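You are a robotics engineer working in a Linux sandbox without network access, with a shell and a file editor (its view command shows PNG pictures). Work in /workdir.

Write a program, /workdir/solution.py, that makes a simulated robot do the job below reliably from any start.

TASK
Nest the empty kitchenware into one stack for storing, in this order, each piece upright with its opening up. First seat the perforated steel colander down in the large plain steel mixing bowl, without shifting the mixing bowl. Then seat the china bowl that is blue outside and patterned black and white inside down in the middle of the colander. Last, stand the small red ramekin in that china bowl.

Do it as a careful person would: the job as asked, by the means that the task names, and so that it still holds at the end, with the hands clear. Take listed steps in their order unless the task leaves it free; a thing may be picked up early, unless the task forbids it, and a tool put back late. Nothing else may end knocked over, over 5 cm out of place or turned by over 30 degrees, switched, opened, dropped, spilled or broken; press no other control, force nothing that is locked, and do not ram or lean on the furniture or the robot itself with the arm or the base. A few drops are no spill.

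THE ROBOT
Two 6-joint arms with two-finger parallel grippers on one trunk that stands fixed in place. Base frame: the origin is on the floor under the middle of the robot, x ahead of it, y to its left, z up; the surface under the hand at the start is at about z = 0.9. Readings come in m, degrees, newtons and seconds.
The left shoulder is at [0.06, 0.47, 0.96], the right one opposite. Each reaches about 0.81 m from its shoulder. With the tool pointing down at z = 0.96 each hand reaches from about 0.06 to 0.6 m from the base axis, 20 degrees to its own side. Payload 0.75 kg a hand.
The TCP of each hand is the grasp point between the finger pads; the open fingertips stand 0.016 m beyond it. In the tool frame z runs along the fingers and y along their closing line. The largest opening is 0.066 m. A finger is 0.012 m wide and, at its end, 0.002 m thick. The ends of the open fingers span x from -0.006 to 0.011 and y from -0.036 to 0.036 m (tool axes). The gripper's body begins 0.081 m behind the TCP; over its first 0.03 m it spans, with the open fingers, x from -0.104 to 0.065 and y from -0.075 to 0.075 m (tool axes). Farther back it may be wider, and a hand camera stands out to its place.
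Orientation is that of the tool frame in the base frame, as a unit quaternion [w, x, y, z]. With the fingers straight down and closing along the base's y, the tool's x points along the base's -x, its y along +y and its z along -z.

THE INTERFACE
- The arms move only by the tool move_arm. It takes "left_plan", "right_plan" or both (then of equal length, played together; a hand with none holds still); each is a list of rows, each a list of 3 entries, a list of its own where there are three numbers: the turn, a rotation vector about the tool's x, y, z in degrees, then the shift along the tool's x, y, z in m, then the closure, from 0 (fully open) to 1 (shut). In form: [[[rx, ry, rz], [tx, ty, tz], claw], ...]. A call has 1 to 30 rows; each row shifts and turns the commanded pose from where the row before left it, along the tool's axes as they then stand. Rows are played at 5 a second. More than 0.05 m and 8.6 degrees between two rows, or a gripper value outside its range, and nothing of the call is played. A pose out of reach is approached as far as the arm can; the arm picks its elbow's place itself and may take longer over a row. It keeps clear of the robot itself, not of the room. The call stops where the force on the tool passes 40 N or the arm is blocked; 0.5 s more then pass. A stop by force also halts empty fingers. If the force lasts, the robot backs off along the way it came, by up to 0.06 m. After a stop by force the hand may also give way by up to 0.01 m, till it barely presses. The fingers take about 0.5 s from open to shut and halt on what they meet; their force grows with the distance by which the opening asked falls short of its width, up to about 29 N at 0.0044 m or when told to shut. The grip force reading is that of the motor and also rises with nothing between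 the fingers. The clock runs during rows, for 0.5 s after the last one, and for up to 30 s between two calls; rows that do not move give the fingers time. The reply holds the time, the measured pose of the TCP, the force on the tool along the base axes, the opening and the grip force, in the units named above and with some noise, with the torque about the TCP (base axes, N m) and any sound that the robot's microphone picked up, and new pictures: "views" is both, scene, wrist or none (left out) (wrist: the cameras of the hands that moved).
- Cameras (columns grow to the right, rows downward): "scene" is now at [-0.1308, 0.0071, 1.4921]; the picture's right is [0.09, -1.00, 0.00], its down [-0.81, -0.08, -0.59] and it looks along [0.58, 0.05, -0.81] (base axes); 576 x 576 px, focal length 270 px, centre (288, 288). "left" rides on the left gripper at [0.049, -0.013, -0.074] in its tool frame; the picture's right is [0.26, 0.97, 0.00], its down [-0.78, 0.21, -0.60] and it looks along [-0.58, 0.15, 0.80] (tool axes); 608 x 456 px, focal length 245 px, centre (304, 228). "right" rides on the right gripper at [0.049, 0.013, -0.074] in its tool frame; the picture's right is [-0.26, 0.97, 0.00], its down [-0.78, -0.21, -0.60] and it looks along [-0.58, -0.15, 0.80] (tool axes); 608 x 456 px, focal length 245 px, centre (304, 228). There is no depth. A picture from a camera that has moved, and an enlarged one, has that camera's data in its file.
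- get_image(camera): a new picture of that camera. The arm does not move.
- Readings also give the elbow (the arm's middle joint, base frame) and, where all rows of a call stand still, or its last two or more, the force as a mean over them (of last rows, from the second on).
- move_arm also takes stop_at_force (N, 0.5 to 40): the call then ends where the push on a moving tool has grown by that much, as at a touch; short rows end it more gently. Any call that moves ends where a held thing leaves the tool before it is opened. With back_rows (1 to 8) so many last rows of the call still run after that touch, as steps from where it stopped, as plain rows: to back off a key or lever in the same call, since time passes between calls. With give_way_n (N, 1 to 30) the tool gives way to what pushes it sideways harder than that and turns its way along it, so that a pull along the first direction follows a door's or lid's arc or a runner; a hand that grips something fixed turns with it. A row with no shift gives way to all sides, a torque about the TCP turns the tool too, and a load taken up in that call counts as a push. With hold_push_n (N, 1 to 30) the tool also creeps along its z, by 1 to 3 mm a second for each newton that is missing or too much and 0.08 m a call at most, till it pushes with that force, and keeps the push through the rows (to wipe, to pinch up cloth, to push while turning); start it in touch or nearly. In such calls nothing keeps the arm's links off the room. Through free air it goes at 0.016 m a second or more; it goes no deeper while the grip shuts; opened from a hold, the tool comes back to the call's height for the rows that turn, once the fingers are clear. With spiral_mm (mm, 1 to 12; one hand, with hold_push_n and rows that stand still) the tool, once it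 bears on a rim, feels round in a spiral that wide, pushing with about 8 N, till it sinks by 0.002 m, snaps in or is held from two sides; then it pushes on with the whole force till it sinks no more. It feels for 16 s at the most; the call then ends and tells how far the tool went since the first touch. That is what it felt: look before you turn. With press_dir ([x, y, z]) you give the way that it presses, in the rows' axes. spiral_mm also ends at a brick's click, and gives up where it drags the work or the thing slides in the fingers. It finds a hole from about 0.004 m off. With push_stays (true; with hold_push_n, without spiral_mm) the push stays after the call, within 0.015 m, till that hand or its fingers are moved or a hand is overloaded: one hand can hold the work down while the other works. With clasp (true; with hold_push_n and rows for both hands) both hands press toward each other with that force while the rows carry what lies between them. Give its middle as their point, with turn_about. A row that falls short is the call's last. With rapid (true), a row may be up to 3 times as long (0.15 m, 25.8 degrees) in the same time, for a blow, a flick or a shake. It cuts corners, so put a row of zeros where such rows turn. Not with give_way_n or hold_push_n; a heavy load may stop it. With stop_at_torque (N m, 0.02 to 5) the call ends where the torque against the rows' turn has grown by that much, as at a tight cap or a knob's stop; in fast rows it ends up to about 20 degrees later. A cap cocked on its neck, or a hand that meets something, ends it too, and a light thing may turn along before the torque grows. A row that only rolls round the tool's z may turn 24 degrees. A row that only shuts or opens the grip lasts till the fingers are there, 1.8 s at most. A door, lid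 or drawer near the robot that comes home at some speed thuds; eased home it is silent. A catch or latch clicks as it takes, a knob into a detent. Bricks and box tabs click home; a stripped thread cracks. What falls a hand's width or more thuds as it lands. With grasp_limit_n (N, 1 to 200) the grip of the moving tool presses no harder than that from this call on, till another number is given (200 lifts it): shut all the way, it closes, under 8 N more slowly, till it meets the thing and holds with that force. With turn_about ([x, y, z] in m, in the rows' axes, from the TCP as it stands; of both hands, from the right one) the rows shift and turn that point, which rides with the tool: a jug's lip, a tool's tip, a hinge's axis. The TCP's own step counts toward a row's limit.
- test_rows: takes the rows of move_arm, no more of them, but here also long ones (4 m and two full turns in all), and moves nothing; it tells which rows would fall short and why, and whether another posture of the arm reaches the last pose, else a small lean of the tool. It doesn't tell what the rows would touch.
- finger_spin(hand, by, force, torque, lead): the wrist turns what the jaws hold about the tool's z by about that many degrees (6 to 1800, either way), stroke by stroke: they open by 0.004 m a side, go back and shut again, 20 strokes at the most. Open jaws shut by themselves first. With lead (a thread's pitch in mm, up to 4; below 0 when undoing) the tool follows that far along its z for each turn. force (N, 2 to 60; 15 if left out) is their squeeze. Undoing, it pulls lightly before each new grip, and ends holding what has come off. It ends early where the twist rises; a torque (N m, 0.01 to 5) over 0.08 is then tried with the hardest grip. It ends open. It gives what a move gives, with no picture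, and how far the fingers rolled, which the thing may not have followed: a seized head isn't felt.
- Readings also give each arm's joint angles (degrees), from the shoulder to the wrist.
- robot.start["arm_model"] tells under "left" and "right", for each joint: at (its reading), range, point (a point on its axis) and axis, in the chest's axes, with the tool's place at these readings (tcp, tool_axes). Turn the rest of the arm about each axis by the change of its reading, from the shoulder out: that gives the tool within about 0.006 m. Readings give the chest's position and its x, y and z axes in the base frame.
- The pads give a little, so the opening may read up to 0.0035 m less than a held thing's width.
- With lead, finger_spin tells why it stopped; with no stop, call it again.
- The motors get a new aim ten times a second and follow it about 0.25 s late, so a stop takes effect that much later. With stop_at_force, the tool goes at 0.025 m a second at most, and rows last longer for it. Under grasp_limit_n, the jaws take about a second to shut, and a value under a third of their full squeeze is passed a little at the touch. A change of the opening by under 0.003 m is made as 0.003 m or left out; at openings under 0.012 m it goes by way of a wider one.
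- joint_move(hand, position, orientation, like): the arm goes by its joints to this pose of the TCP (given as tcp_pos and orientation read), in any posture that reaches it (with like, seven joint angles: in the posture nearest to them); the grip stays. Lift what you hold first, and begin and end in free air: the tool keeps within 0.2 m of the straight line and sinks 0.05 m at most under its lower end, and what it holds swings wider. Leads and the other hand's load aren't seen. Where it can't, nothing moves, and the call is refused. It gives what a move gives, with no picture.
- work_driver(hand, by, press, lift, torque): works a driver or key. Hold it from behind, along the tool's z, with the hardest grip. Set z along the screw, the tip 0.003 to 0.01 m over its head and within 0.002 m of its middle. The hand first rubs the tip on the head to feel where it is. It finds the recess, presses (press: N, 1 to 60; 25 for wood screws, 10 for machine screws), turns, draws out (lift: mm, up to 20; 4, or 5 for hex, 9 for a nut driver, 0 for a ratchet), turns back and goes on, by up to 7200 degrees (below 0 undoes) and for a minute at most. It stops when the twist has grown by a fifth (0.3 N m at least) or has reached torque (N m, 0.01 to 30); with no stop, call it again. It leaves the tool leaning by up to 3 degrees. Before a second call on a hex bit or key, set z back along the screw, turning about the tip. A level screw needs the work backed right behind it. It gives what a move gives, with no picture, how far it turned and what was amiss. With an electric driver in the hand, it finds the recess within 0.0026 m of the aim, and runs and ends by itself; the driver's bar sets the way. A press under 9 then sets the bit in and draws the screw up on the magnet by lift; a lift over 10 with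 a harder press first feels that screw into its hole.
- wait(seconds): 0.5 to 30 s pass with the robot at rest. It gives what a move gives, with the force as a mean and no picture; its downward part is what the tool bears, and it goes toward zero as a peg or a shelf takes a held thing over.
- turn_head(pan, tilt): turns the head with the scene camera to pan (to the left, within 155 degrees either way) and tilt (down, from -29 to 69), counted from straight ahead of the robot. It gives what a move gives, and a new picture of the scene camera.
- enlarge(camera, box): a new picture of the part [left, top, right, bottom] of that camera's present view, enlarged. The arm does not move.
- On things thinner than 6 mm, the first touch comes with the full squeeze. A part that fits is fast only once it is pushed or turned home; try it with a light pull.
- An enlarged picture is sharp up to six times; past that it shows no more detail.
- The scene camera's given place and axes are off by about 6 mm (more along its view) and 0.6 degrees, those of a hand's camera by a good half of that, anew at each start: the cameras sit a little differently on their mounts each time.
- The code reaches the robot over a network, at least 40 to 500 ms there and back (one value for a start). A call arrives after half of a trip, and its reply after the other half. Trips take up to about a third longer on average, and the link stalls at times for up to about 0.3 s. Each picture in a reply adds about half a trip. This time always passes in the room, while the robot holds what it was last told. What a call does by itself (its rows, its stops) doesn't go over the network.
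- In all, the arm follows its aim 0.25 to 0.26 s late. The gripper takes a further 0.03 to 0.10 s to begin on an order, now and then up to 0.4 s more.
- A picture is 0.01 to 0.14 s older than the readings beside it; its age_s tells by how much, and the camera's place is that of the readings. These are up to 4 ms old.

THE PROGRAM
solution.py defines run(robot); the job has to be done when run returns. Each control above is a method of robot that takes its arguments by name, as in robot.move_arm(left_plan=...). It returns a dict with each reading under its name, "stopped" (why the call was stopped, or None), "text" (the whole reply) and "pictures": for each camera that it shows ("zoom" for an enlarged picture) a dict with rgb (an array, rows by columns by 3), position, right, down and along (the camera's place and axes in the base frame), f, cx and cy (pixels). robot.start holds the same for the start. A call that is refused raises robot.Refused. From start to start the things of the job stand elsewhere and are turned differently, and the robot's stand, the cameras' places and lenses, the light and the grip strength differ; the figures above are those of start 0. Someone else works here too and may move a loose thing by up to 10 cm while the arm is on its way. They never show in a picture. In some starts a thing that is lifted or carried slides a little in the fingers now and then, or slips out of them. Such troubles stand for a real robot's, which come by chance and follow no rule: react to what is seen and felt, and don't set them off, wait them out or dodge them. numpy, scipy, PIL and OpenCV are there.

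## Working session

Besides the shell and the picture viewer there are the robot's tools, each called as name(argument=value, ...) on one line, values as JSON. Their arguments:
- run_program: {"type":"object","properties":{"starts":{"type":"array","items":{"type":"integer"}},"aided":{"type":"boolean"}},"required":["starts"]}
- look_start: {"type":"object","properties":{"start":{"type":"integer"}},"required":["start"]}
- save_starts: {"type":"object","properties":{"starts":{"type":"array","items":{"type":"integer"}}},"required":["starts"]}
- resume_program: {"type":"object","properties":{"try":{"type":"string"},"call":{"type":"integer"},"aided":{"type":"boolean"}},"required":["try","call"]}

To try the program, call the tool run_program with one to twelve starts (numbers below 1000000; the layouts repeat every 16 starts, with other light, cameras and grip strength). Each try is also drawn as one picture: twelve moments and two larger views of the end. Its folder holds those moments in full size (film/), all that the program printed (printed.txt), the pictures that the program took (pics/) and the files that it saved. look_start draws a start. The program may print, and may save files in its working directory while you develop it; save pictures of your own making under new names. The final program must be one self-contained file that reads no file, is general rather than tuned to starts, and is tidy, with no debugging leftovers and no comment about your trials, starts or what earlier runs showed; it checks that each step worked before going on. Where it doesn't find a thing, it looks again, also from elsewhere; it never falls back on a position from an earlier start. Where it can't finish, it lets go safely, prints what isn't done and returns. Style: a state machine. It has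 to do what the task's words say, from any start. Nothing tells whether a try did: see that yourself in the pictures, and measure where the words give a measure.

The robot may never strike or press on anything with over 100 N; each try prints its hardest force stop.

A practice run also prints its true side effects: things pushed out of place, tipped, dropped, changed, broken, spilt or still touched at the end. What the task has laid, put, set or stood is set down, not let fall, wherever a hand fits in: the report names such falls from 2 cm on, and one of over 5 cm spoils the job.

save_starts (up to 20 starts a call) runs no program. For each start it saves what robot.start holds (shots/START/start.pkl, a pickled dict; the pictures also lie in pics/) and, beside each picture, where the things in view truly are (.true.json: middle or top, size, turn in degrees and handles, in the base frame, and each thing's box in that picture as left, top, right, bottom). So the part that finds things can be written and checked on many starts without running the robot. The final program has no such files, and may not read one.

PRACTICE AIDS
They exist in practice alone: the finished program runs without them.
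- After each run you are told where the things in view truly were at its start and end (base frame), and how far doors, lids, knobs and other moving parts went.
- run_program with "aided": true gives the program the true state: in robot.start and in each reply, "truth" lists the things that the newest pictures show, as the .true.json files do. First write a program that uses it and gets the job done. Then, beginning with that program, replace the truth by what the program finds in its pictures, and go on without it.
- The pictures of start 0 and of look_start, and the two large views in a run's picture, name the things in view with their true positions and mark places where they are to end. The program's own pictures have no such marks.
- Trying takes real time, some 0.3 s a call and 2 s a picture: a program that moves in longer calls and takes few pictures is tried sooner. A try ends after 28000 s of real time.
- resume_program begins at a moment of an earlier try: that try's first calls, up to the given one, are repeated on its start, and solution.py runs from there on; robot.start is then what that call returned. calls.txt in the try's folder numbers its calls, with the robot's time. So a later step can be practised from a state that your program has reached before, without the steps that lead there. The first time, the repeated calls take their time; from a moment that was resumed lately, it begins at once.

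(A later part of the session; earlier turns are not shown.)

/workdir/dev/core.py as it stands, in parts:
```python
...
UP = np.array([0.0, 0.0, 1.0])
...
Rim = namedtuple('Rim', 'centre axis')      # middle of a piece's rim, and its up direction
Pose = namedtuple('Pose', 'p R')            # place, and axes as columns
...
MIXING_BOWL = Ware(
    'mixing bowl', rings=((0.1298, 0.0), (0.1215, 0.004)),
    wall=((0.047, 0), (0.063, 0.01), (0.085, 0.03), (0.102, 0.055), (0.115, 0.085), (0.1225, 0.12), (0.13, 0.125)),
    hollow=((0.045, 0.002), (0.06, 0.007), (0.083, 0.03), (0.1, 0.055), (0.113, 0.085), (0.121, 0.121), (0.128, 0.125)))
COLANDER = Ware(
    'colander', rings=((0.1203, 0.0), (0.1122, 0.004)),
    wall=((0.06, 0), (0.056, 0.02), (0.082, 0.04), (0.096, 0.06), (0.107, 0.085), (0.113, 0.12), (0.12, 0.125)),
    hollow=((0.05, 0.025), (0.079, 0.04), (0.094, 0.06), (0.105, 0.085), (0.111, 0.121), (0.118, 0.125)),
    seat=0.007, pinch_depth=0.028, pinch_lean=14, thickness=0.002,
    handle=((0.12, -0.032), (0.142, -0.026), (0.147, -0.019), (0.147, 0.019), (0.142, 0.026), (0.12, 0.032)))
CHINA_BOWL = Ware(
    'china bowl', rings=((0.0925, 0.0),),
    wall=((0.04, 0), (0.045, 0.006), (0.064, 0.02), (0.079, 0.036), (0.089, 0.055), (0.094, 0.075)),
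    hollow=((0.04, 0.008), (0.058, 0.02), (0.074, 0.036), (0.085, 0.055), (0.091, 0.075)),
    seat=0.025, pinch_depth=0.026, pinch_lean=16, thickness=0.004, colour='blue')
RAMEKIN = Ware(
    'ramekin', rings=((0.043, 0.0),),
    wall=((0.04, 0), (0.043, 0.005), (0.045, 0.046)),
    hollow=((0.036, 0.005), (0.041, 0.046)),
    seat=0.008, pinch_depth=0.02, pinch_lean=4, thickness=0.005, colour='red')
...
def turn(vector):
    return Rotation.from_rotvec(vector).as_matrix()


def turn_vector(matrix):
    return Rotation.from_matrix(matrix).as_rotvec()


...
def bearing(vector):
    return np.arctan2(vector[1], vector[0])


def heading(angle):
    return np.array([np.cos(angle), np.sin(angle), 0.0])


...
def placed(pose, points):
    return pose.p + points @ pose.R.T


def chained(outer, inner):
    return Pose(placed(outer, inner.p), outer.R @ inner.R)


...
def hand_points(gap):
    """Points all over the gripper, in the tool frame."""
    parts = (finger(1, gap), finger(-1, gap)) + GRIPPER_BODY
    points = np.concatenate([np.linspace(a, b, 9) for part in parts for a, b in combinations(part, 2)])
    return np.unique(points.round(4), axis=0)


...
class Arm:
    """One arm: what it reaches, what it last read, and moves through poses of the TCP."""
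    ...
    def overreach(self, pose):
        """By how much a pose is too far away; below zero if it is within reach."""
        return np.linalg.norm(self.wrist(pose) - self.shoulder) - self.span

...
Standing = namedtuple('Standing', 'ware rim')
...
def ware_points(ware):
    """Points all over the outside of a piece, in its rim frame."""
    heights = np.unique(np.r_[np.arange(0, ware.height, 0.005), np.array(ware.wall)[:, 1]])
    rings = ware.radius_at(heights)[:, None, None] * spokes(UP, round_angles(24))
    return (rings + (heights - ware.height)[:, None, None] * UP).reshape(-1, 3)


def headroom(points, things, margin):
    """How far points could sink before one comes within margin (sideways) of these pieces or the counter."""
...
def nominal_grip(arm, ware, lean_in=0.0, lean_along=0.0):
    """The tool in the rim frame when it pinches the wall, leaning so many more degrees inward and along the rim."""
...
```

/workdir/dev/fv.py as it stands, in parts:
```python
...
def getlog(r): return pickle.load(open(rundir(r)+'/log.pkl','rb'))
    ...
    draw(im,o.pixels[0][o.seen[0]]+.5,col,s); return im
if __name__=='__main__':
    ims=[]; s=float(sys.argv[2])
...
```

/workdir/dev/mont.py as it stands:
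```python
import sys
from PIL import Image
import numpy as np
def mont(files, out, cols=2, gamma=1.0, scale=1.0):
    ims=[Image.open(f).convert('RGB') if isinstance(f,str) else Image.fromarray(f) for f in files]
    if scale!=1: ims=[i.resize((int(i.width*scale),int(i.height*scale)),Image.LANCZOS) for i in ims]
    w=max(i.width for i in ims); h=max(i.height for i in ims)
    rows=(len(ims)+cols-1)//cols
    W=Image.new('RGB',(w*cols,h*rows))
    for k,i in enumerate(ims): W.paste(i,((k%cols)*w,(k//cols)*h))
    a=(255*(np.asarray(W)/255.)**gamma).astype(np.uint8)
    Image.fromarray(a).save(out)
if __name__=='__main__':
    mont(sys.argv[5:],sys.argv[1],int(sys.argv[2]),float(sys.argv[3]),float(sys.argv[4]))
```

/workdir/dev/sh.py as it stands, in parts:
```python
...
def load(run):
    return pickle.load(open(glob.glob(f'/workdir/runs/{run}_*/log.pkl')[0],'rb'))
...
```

View /workdir/pics/a.png

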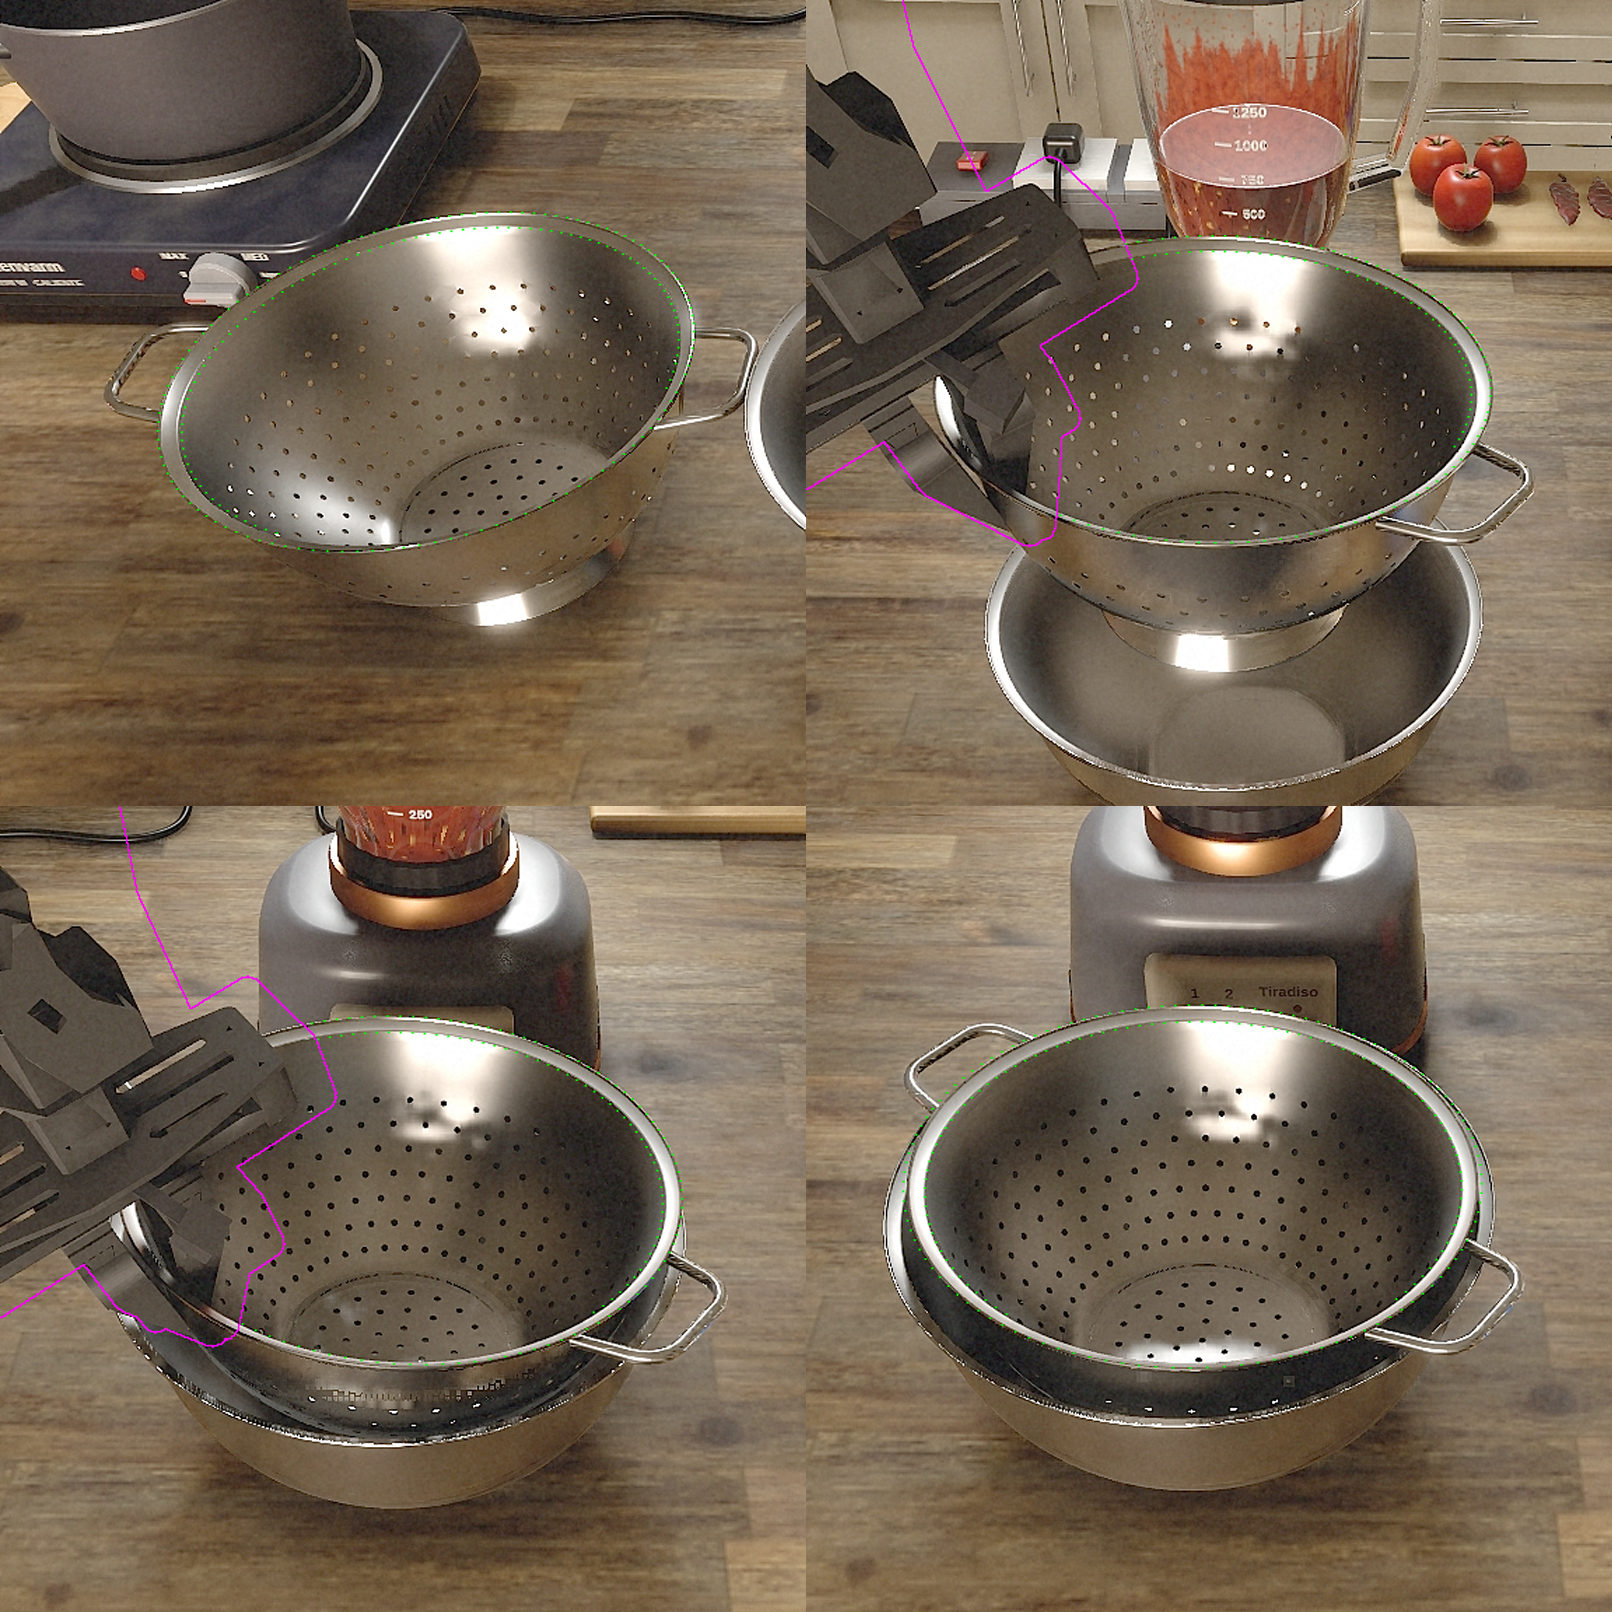

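```bash
cd /workdir/dev && cat t8.py; python3 - <<'E'
import json,numpy as np
for s in range(16):
    t=json.load(open(f'/workdir/shots/{s}/pics/000_scene.true.json'))
    t=t if isinstance(t,list) else t.get('things',t)
    d={x['name']:x for x in t}
    m=np.array(d['steel mixing bowl']['centre'])
    print(s,m[:2],'R %.3f L %.3f'%(np.hypot(m[0]-.06,m[1]+.47),np.hypot(m[0]-.06,m[1]-.47)),[(k[:4],d[k]['centre'][:2]) for k in ('colander','serving bowl','ramekin') if k in d])
E
```

```text
from tools import *
import time, types
from core import *
W={'colander':COLANDER,'steel mixing bowl':MIXING_BOWL,'serving bowl':CHINA_BOWL,'ramekin':RAMEKIN}
np.set_printoptions(precision=1)
for i in range(16):
    s=pickle.load(open(f'/workdir/shots/{i}/start.pkl','rb'))
    T={W[t['name']]:t for t in json.load(open(f'/workdir/shots/{i}/pics/000_scene.true.json'))['things'] if t['name'] in W}
    rob=types.SimpleNamespace(start=s); arms=[Arm(rob,h) for h in('left','right')]
    rim={w:Rim(np.array(T[w]['centre'])+[0,0,w.height/2],UP) for w in ORDER}
    stack=[Standing(MIXING_BOWL,rim[MIXING_BOWL])]; out=[]; t0=time.time()
    for k in (1,2,3):
        w=ORDER[k]; others=stack+[Standing(o,rim[o]) for o in ORDER[k+1:]]
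        ps=[p for p in (plan_pinch(a,w,rim[w],np.radians(T[w]['yaw']) if k==1 else None,others) for a in arms) if p]
        p=min(ps,key=lambda p:p.cost); g=nominal_grip(p.arm,w)
        st=plan_seating(p.arm,w,g,g,stack)
        seat=foot_of(*stack[-1])+w.seat*UP; d=foot_of(w,rim_of(st.frame))-seat
        over=stack[-1].rim.centre.copy(); over[2]=carry_height(w,stack)
        fr=carried_frame(p.arm,g,over,st.side,0.)
        out.append(f"{p.arm.hand[0]} off {np.degrees(wrapped(bearing(p.outward)-bearing(p.arm.shoulder-rim[w].centre))):3.0f} lean {degrees_between(p.grip.R[:,2],-UP):2.0f} tip {st.tip:3d} dr {d@heading(st.side)*1000:2.0f} dz {d[2]*1000:2.0f} top {degrees_between(fr.R[:,2],UP):2.0f} clr {(placed(fr,ware_points(w))[:,2].min()-1.032)*1000:2.0f}")
        stack.append(Standing(w,Rim(seat+w.height*UP,UP)))
    print(f'{i:2d}',' | '.join(out),round(time.time()-t0,1))
0 [0.4  0.05] R 0.621 L 0.540 [('cola', [0.41, 0.33]), ('serv', [0.4, -0.253]), ('rame', [0.607, -0.244])]
1 [ 0.33  -0.093] R 0.464 L 0.624 [('cola', [0.41, 0.23]), ('serv', [0.335, -0.44]), ('rame', [0.558, -0.306])]
2 [0.45 0.05] R 0.650 L 0.573 [('cola', [0.46, 0.33]), ('serv', [0.371, -0.272]), ('rame', [0.709, -0.175])]
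3 [ 0.39  -0.089] R 0.504 L 0.649 [('cola', [0.41, 0.23]), ('serv', [0.337, -0.354]), ('rame', [0.607, -0.339])]
4 [0.37  0.062] R 0.616 L 0.512 [('cola', [0.424, 0.349]), ('serv', [0.34, -0.226]), ('rame', [0.579, -0.126])]
5 [0.4 0. ] R 0.580 L 0.580 [('cola', [0.41, 0.28]), ('serv', [0.326, -0.28]), ('rame', [0.603, -0.296])]
6 [ 0.4 -0.1] R 0.502 L 0.664 [('cola', [0.41, 0.18]), ('serv', [0.368, -0.43]), ('rame', [0.668, -0.308])]
7 [ 0.398 -0.125] R 0.483 L 0.684 [('cola', [0.46, 0.23]), ('serv', [0.365, -0.418]), ('rame', [0.634, -0.264])]
8 [ 0.4  -0.05] R 0.540 L 0.621 [('cola', [0.41, 0.23]), ('serv', [0.39, -0.369]), ('rame', [0.644, -0.27])]
9 [0.4 0. ] R 0.580 L 0.580 [('cola', [0.41, 0.28]), ('serv', [0.331, -0.352]), ('rame', [0.652, -0.199])]
10 [ 0.378 -0.082] R 0.502 L 0.637 [('cola', [0.41, 0.23]), ('serv', [0.326, -0.382]), ('rame', [0.643, -0.227])]
11 [0.4 0. ] R 0.580 L 0.580 [('cola', [0.41, 0.28]), ('serv', [0.362, -0.327]), ('rame', [0.614, -0.273])]
12 [0.45 0.  ] R 0.611 L 0.611 [('cola', [0.46, 0.28]), ('serv', [0.448, -0.295]), ('rame', [0.696, -0.283])]
13 [0.4 0. ] R 0.580 L 0.580 [('cola', [0.41, 0.28]), ('serv', [0.379, -0.328]), ('rame', [0.568, -0.256])]
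14 [0.5 0. ] R 0.644 L 0.644 [('cola', [0.51, 0.28]), ('serv', [0.444, -0.284]), ('rame', [0.647, -0.232])]
15 [ 0.4  -0.05] R 0.540 L 0.621 [('cola', [0.41, 0.23]), ('serv', [0.298, -0.351]), ('rame', [0.528, -0.313])]
```

```bash
cd /workdir/dev && cat > t9.py <<'E'
from tools import *
import types
from core import *
from scipy.optimize import differential_evolution as de
from multiprocessing import Pool
np.set_printoptions(precision=1)
s=pickle.load(open('/workdir/shots/0/start.pkl','rb'))
arm=Arm(types.SimpleNamespace(start=s),'right')
print(arm.hand_length,arm.span,arm.shoulder)
body=ware_points(RAMEKIN); hp=hand_points(0.011)
def job(a):
    D,margin,hand,depth=a
    c=arm.shoulder+D*heading(1.0); 
    stack=[Standing(MIXING_BOWL,Rim(np.r_[c[:2],1.025],UP)),Standing(COLANDER,Rim(np.r_[c[:2],1.036],UP)),Standing(CHINA_BOWL,Rim(np.r_[c[:2],1.008],UP))]
    seat=np.r_[c[:2],.940]
    from dataclasses import replace
    w=replace(RAMEKIN,pinch_depth=depth)
    def ev(x):
        lam,off,tip,roll,dx,dy=x
        g=nominal_grip(types.SimpleNamespace(sign=hand),w,0,lam)
        side=bearing(arm.shoulder-seat)+np.radians(off)
        R=turn(side*UP)@turn([np.radians(roll),-np.radians(tip),0])
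        fr=Pose(seat+[dx,dy,0]+w.height*R[:,2],R)
        touch=-headroom(placed(fr,body),stack,.001)
        rise=max(touch,.004-headroom(placed(chained(fr,g),hp),stack,.002))
        fr=Pose(fr.p+rise*UP,R)
        ov=arm.overreach(chained(fr,g))+margin
        return rise+(rise-touch)+.7*np.hypot(dx,dy)+.0002*np.hypot(tip,roll)+20*max(0,ov),rise,rise-touch,ov
    r=de(lambda x:ev(x)[0],[(-50,50),(-120,120),(-30,10),(-25,25),(-.008,.008),(-.008,.008)],seed=1,maxiter=60,popsize=12,polish=False)
    return f'D {D} margin {margin} hand {hand} depth {depth}: lam,off,tip,roll={r.x[:4]} d={r.x[4:]*1000} cost,rise,gap,ov={np.array(ev(r.x))*1000}'
if __name__=='__main__':
    with Pool(8) as p:
        for l in p.imap(job,[(D,m,h,d) for D in (.58,.62,.65) for m in (0.,.012) for h in (1,-1) for d in (.02,.014)]): print(l)
E
nproc; time python3 t9.py
```

```text
2
0.1998065064005675 0.5948447535252356 [ 0.1 -0.5  1. ]
D 0.58 margin 0.0 hand 1 depth 0.02: lam,off,tip,roll=[ -5.9 -31.7   0.    0. ] d=[-0. -0.] cost,rise,gap,ov=[  1.7   1.7   0.  -28.4]
D 0.58 margin 0.0 hand 1 depth 0.014: lam,off,tip,roll=[-3.3 31.6 -0.   0. ] d=[ 0. -0.] cost,rise,gap,ov=[ 1.7  1.7  0.  -9. ]
D 0.58 margin 0.0 hand -1 depth 0.02: lam,off,tip,roll=[ 4.3 -0.5  0.  -0. ] d=[-0. -0.] cost,rise,gap,ov=[  1.7   1.7   0.  -25.5]
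D 0.58 margin 0.0 hand -1 depth 0.014: lam,off,tip,roll=[-16.8 -16.6   0.   -0. ] d=[ 0. -0.] cost,rise,gap,ov=[  1.7   1.7   0.  -38.7]
D 0.58 margin 0.012 hand 1 depth 0.02: lam,off,tip,roll=[14.9  7.1  0.  -0. ] d=[-0. -0.] cost,rise,gap,ov=[  1.7   1.7   0.  -19.7]
D 0.58 margin 0.012 hand 1 depth 0.014: lam,off,tip,roll=[ -9.9 -24.8   0.    0. ] d=[-0. -0.] cost,rise,gap,ov=[  1.7   1.7   0.  -21.6]
D 0.58 margin 0.012 hand -1 depth 0.02: lam,off,tip,roll=[ 6.5  1.2 -0.   0. ] d=[0. 0.] cost,rise,gap,ov=[  1.7   1.7   0.  -14.1]
D 0.58 margin 0.012 hand -1 depth 0.014: lam,off,tip,roll=[-16.  -45.2  -0.    0. ] d=[0. 0.] cost,rise,gap,ov=[  1.7   1.7   0.  -36.5]
D 0.62 margin 0.0 hand 1 depth 0.02: lam,off,tip,roll=[14.7 36.2 -0.   0. ] d=[-0.  0.] cost,rise,gap,ov=[ 1.7  1.7  0.  -9.3]
D 0.62 margin 0.0 hand 1 depth 0.014: lam,off,tip,roll=[-16.5 -33.1  -0.   -0. ] d=[-0.  0.] cost,rise,gap,ov=[  1.7   1.7   0.  -10.8]
D 0.62 margin 0.0 hand -1 depth 0.02: lam,off,tip,roll=[-18.3 -51.9   0.    0. ] d=[ 0. -0.] cost,rise,gap,ov=[  1.7   1.7   0.  -19.2]
D 0.62 margin 0.0 hand -1 depth 0.014: lam,off,tip,roll=[-15.  -20.1  -0.   -0. ] d=[-0.  0.] cost,rise,gap,ov=[ 1.7  1.7  0.  -2.2]
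D 0.62 margin 0.012 hand 1 depth 0.02: lam,off,tip,roll=[-14.6 -38.8  -1.2   0.1] d=[1.  0.5] cost,rise,gap,ov=[ 3.1  2.   0.1 -0.2]
D 0.62 margin 0.012 hand 1 depth 0.014: lam,off,tip,roll=[19.7 46.  -0.   0. ] d=[ 0. -0.] cost,rise,gap,ov=[ 1.7  1.7  0.  -9.7]
D 0.62 margin 0.012 hand -1 depth 0.02: lam,off,tip,roll=[-17.3 -59.9  -0.    0. ] d=[ 0. -0.] cost,rise,gap,ov=[ 1.7  1.7  0.  -2.7]
D 0.62 margin 0.012 hand -1 depth 0.014: lam,off,tip,roll=[-17.4 -49.9  -0.   -0. ] d=[0. 0.] cost,rise,gap,ov=[ 1.7  1.7  0.  -3.7]
D 0.65 margin 0.0 hand 1 depth 0.02: lam,off,tip,roll=[17.2 44.1 -3.   1. ] d=[-0.1 -0. ] cost,rise,gap,ov=[ 4.6  3.9  0.  -0.1]
D 0.65 margin 0.0 hand 1 depth 0.014: lam,off,tip,roll=[20.4 53.5 -1.5  0.3] d=[0.  0.1] cost,rise,gap,ov=[ 3.1  2.7  0.  -0.6]
D 0.65 margin 0.0 hand -1 depth 0.02: lam,off,tip,roll=[-17.5 -42.9  -3.3  -0.7] d=[ 0.3 -0.4] cost,rise,gap,ov=[ 5.1  4.   0.  -0.9]
D 0.65 margin 0.0 hand -1 depth 0.014: lam,off,tip,roll=[-20.8 -47.2  -1.4   0.1] d=[ 0.2 -0.3] cost,rise,gap,ov=[ 3.1  2.6  0.  -0.5]
D 0.65 margin 0.012 hand 1 depth 0.02: lam,off,tip,roll=[13.3 45.3 -4.2  7.5] d=[-0.3 -0.4] cost,rise,gap,ov=[ 9.8  7.7  0.  -0.2]
D 0.65 margin 0.012 hand 1 depth 0.014: lam,off,tip,roll=[19.6 46.4 -5.2  1.4] d=[-0. -0.] cost,rise,gap,ov=[ 6.5  5.3  0.  -0.3]
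D 0.65 margin 0.012 hand -1 depth 0.02: lam,off,tip,roll=[  0.4  -5.3 -11.8  -0.5] d=[-2.8 -4.6] cost,rise,gap,ov=[19.1 12.9  0.1 -0.2]
D 0.65 margin 0.012 hand -1 depth 0.014: lam,off,tip,roll=[-18.1 -43.5  -5.3  -3. ] d=[ 0.5 -0.4] cost,rise,gap,ov=[ 7.4  5.7  0.  -2. ]
real	0m33.019s
user	1m2.055s
sys	0m0.270s
```

```bash
cd /workdir/dev && cat > t10.py <<'E'
from fv import *
np.set_printoptions(precision=1)
for r in sys.argv[1:]:
    L=getlog(r)['log']
    def pose(d,h):
        w,x,y,z=d[h+'_orientation']; return Pose(np.array(d[h+'_tcp_pos']),Rotation.from_quat([x,y,z,w]).as_matrix())
    aim={h:pose(L[0],h) for h in('left','right')}
    for d in L[1:]:
        if d['call']!='move_arm': continue
        for h in aim:
            if h+'_plan' in d['kw']:
                for rv,t,c in d['kw'][h+'_plan']: aim[h]=chained(aim[h],Pose(np.array(t),turn(np.radians(rv))))
                p=pose(d,h)
                print(d['n'],h[0],'lag',(p.p-aim[h].p)*1000,'rot',np.degrees(turn_vector(p.R@aim[h].R.T)),'q',np.array(d[h+'_joint angles']),'gap',d[h+'_finger_gap'])
E
python3 t10.py 5_2; grep -n "ramek\|plan_" /workdir/runs/005_start2/dev.txt | cut -c1-220 | tail -32; python3 - <<'E'
import pickle
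s=pickle.load(open('/workdir/shots/0/start.pkl','rb'))
print(s['arm_model']['right']['range'])
E
```

```text
9 l lag [0.7 0.  1.6] rot [ 0.   0.1 -0.2] q [ 19.2 -20.9   0.  107.5   0.1  79.4  89.6] gap 0.0459
11 l lag [ 0.5 -0.2  4.3] rot [-0.2 -0.5 -0.3] q [ 18.9 -16.7   0.  117.8  -2.1  66.3  89.6] gap 0.0459
12 l lag [ 0.7 -0.3  4.6] rot [-0.1 -0.4 -0.2] q [ 18.9 -16.4   0.  118.1  -2.2  65.8  89.7] gap 0.0459
13 l lag [ 2.7 -1.   4.1] rot [-0.3 -1.1 -0.2] q [ 18.9 -16.5   0.  118.3  -2.2  65.   89.8] gap 0.0033
15 l lag [-2.3  1.2 -3. ] rot [ 0.5  0.6 -0.1] q [ 17.4 -15.3   0.   87.    0.3  95.   87.9] gap 0.004
18 l lag [-0.  -0.3 -6.4] rot [ 1.2  0.5 -0.2] q [48.7 13.6  0.  53.7 -3.7 97.4 93.4] gap 0.004
21 l lag [ 0.6 -1.1 -9. ] rot [ 1.4  0.9 -0.3] q [48.9 13.3  0.  68.9 -4.3 85.7 95.6] gap 0.004
23 l lag [  1.4  -3.5 -22.1] rot [2.7 1.9 0.1] q [48.9 13.1  0.  76.6 -4.  79.6 95.3] gap 0.004
25 l lag [  1.7  -1.5 -17.9] rot [2.3 1.2 0.3] q [48.5 11.7  0.  81.7 -3.9 75.  95.4] gap 0.0033
26 l lag [  1.8   0.8 -19.1] rot [2.4 1.3 0.3] q [48.5 11.6  0.  81.4 -3.9 75.5 95.4] gap 0.0033
27 l lag [  2.1   0.5 -19.2] rot [2.3 1.2 0.4] q [48.6 11.6  0.  81.5 -4.  75.3 95.5] gap 0.0139
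28 l lag [  0.9  -1.7 -17.5] rot [ 1.8  1.1 -0.2] q [49.1 11.6  0.  76.2 -4.3 82.8 95.4] gap 0.0142
29 l lag [-1.3 -0.5 -7.1] rot [ 0.9  0.4 -0.1] q [49.3 11.7  0.  65.4 -4.3 92.2 95. ] gap 0.0142
30 l lag [ 4.1 -0.  -3.7] rot [-0.2  0.6 -0.1] q [ -0.1 -18.6   0.   90.6   0.2 108.6  -0.2] gap 0.0142
34 r lag [-0.7  1.1  3.8] rot [ 0.  -0.4 -0.1] q [ 33.2 -29.4   0.  123.6  -0.4  69.4  90.7] gap 0.0459
36 r lag [0.5 0.5 3.7] rot [ 0.4 -0.8 -0.2] q [ 33.6 -22.7   0.  132.6  -1.3  53.7  91.6] gap 0.0459
37 r lag [ 1.4 -0.4  3.4] rot [ 0.2 -0.8 -0.9] q [ 33.6 -22.6   0.  132.6  -1.8  53.6  92.4] gap 0.0076
39 r lag [-2.  -1.5 -5.7] rot [-0.9  0.7 -0. ] q [ 33.  -24.2   0.  101.5  -0.6  87.7  91. ] gap 0.0073
42 r lag [ -0.8  -2.1 -10.3] rot [-1.8  0.7 -0.2] q [52.8 29.9  0.  37.6 -0.2 90.3 89.4] gap 0.0076
45 r lag [-0.4 -1.3 -8.1] rot [-1.1  0.4  0.1] q [53.9 35.6  0.  36.  -1.2 91.8 90.3] gap 0.0076
47 r lag [ 0.7 -1.9 -9.2] rot [-1.3  0.6  0.2] q [53.9 40.7  0.  31.5 -1.4 96.1 91.4] gap 0.0076
49 r lag [ 1.7 -1.4 -7.2] rot [-1.5  0.1 -0.6] q [53.7 41.3  0.  32.6 -0.7 96.5 89.6] gap 0.0076
50 r lag [  3.2  -0.6 -14.2] rot [-2.   0.5 -0.6] q [53.7 41.3  0.  34.3 -0.7 95.4 89.7] gap 0.0073
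51 r lag [  4.   -1.5 -15.5] rot [-2.   0.6 -0.6] q [53.6 41.3  0.  34.5 -0.6 95.2 89.5] gap 0.0145
52 r lag [-0.6 -2.3 -4.2] rot [-0.6 -0.1 -0. ] q [ 53.7  46.6   0.   16.4  -1.2 108.6  89.3] gap 0.0145
53 r lag [  4.5   5.2 -20.1] rot [-2.1  0.9 -0. ] q [ 53.8  33.2   0.   33.2  -1.2 106.9  89.3] gap 0.0145
54 r lag [ 2.4 -0.3 -1.9] rot [0.2 0.3 0. ] q [ -0.3 -18.9   0.   90.6   0.2 108.7  -0.2] gap 0.0145
58 r lag [-1.9 -1.4 -3.8] rot [-0.5  0.5  0.1] q [24.4 37.9  0.  51.1  0.  60.8 89.7] gap 0.0465
60 r lag [-1.6 -1.  -2.5] rot [-0.4  0.3  0.1] q [24.4 49.2  0.  39.7  0.7 60.6 89.7] gap 0.0465
61 r lag [-1.8 -0.7 -4.5] rot [-0.3  0.6  0.1] q [24.5 49.6  0.  39.4  0.7 60.8 89.8] gap 0.0053
63 r lag [  5.1   3.1 -24.8] rot [-1.6  2.6  0.1] q [ 24.5  34.9   0.   32.8   0.3 107.4  89.8] gap 0.0053
66 r lag [ 0.4  0.7 -7.4] rot [-1.4  0.4 -0.1] q [53.8 37.6  0.  33.5 -2.9 77.  83.2] gap 0.0053
69 r lag [-0.6  0.1 -4.4] rot [-0.9 -0.1  0.2] q [53.  40.   0.  34.9 -0.6 83.  76. ] gap 0.0053
71 r lag [-1.4 -0.2 -7.2] rot [-1.1  0.4  0.2] q [52.8 43.7  0.  33.2 -0.4 87.1 74.6] gap 0.0053
73 r lag [-1.7 -1.4 -7.5] rot [-1.2  0.4  0.2] q [52.4 47.   0.  30.   0.6 90.6 74.5] gap 0.0053
74 r lag [ -1.5  -0.4 -11.1] rot [-1.2  0.5  0.2] q [52.4 47.   0.  30.7  0.7 90.  74.6] gap 0.0149
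75 r lag [-0.6 -1.7 -3.5] rot [-0.7  0.1  0.1] q [ 52.4  51.    0.   14.7   0.4 102.6  74.5] gap 0.0142
76 r lag [  2.8   5.  -21. ] rot [-2.2  1.2  0.1] q [ 52.5  33.1   0.   33.9   0.3 103.2  74.6] gap 0.0142
77 r lag [ 5.2  1.3 -1.6] rot [0.1 0.5 0.3] q [  0.1 -18.3   0.   90.    0.1 108.8  -0.2] gap 0.0142
37:      plan_seating tip 3 cost 4.7 foot [0.  0.  4.1] grip [r 110.9 tipdepth 27.6 lean [14. -0.]] read [r 118.8 tipdepth 25.6 lean [17.2  2.8]]
51:      plan_pinch left 168 [r 90.3 tipdepth 19.4 lean [ 31.6 -44.2]] cost 163
52:      plan_pinch right -147 [r 89.6 tipdepth 25.5 lean [16. -0.]] cost 0
65:      plan_seating tip 9 cost 9.4 foot [ 0.  -0.   6.9] grip [r 90.8 tipdepth 26.0 lean [20.1 -1.9]] read [r 93.6 tipdepth 24.9 lean [20.  -1.5]]
70:      plan_seating tip 9 cost 10.0 foot [ 0.  -0.   7.2] grip [r 92.1 tipdepth 25.6 lean [20.5 -1.8]] read [r 91.6 tipdepth 27.7 lean [20.7 -1.6]]
73:      plan_seating tip 9 cost 10.0 foot [ 0.  -0.   7.2] grip [r 92.1 tipdepth 25.6 lean [20.5 -1.8]] read [r 90.0 tipdepth 30.0 lean [20.9 -1.9]]
76:      plan_seating tip 9 cost 10.0 foot [ 0.  -0.   7.2] grip [r 92.1 tipdepth 25.6 lean [20.5 -1.8]] read [r 94.7 tipdepth 23.0 lean [19.9 -0.6]]
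86:== locate ramekin t=73.6
87:   #57 fit rameki scene s=0.97 move=[-0.6  0.9  2.9] axis=[0.2 0.1] err=[-4.7  0.8  2.9] true=[ 709. -175.  923.] tilt 0
89:== approach ramekin t=74.8
90:      plan_pinch right -156 [r 45.1 tipdepth 18.6 lean [31. -0.]] cost 54
92:== close_in ramekin t=79.9
93:   #59 fit rameki hand s=0.99 move=[-1.2  1.1  1.3] axis=[ 0.4 -0.6] err=[-1.7  1.3  1.3] true=[ 709. -175.  923.] tilt 0
95:== grasp ramekin t=82.2
97:   #62 fit rameki hand s=0.88 move=[-1.9  2.8 -1. ] axis=[-21.3  -9.8] err=[-2.8 -1.3  3.1] true=[ 709. -169.  939.] tilt 27
98:== lift ramekin t=84.2
100:   #64 fit rameki hand s=0.93 move=[ 0.7  0.1 -4.1] axis=[ 0.7 -3.5] err=[-1.3  2.3  0.7] true=[ 566. -236. 1063.] tilt 3
101:   #65 fit rameki scene s=0.90 move=[-1.5  0.8  1.9] axis=[ 1.5 -2.8] err=[-6.6  4.   4.8] true=[ 566. -236. 1063.] tilt 3
102:== carry ramekin t=88.9
103:      plan_seating tip -9 cost 19.2 foot [-3.1 -7.4 11.8] grip [r 42.1 tipdepth 15.1 lean [ 3.8 -3.6]] read [r 41.3 tipdepth 17.7 lean [ 4.7 -3.6]]
105:== lower ramekin t=93.4
106:   #67 fit rameki hand s=0.96 move=[-0.2  0.7  0.5] axis=[-16. -21.] err=[-1.9  2.2 -0.8] true=[ 457.   66. 1089.] tilt 28
107:   #68 fit rameki scene s=0.95 move=[ 6.4  0.3 -0.1] axis=[-15.  -20.4] err=[-1.9 -0.4  1.7] true=[ 458.   67. 1089.] tilt 28
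108:      plan_seating tip -9 cost 16.4 foot [-0.8 -1.8 10.5] grip [r 42.8 tipdepth 15.4 lean [ 4.  -3.2]] read [r 43.9 tipdepth 15.9 lean [ 5.4 -3.4]]
110:   #70 fit rameki scene s=0.96 move=[ 1.1 -0.2 -1.1] axis=[ -8.6 -14.1] err=[0.3 0.5 0.9] true=[ 443.   54. 1035.] tilt 18
111:      plan_seating tip -9 cost 16.6 foot [-2.5 -5.5 10.6] grip [r 42.8 tipdepth 15.4 lean [ 4.  -3.2]] read [r 43.9 tipdepth 14.2 lean [ 4.9 -3.3]]
113:   #72 fit rameki scene s=0.99 move=[-0.3 -0.  -0.7] axis=[-6.1 -9.3] err=[0.1 0.6 0.2] true=[439.  48. 997.] tilt 12
114:      plan_seating tip -9 cost 19.2 foot [-3.3 -7.3 11.8] grip [r 42.8 tipdepth 15.4 lean [ 4.  -3.2]] read [r 43.6 tipdepth 13.3 lean [ 4.5 -2.2]]
116:== release ramekin t=99.7
120:== inspect ramekin t=106.2
122:   #78 fit rameki scene s=0.96 move=[-7.7 -9.6  3.1] axis=[4.2 5.9] err=[-1.3  1.   2.7] true=[435.  44. 967.] tilt 6
126:END ramekin [0.435, 0.044, 0.967] tilt 6 [0.938, 0.997]
[[-175.0, 175.0], [-104.0, 70.0], [0.0, 0.0], [2.0, 178.0], [-175.0, 175.0], [-105.0, 126.0], [-175.0, 175.0]]
```

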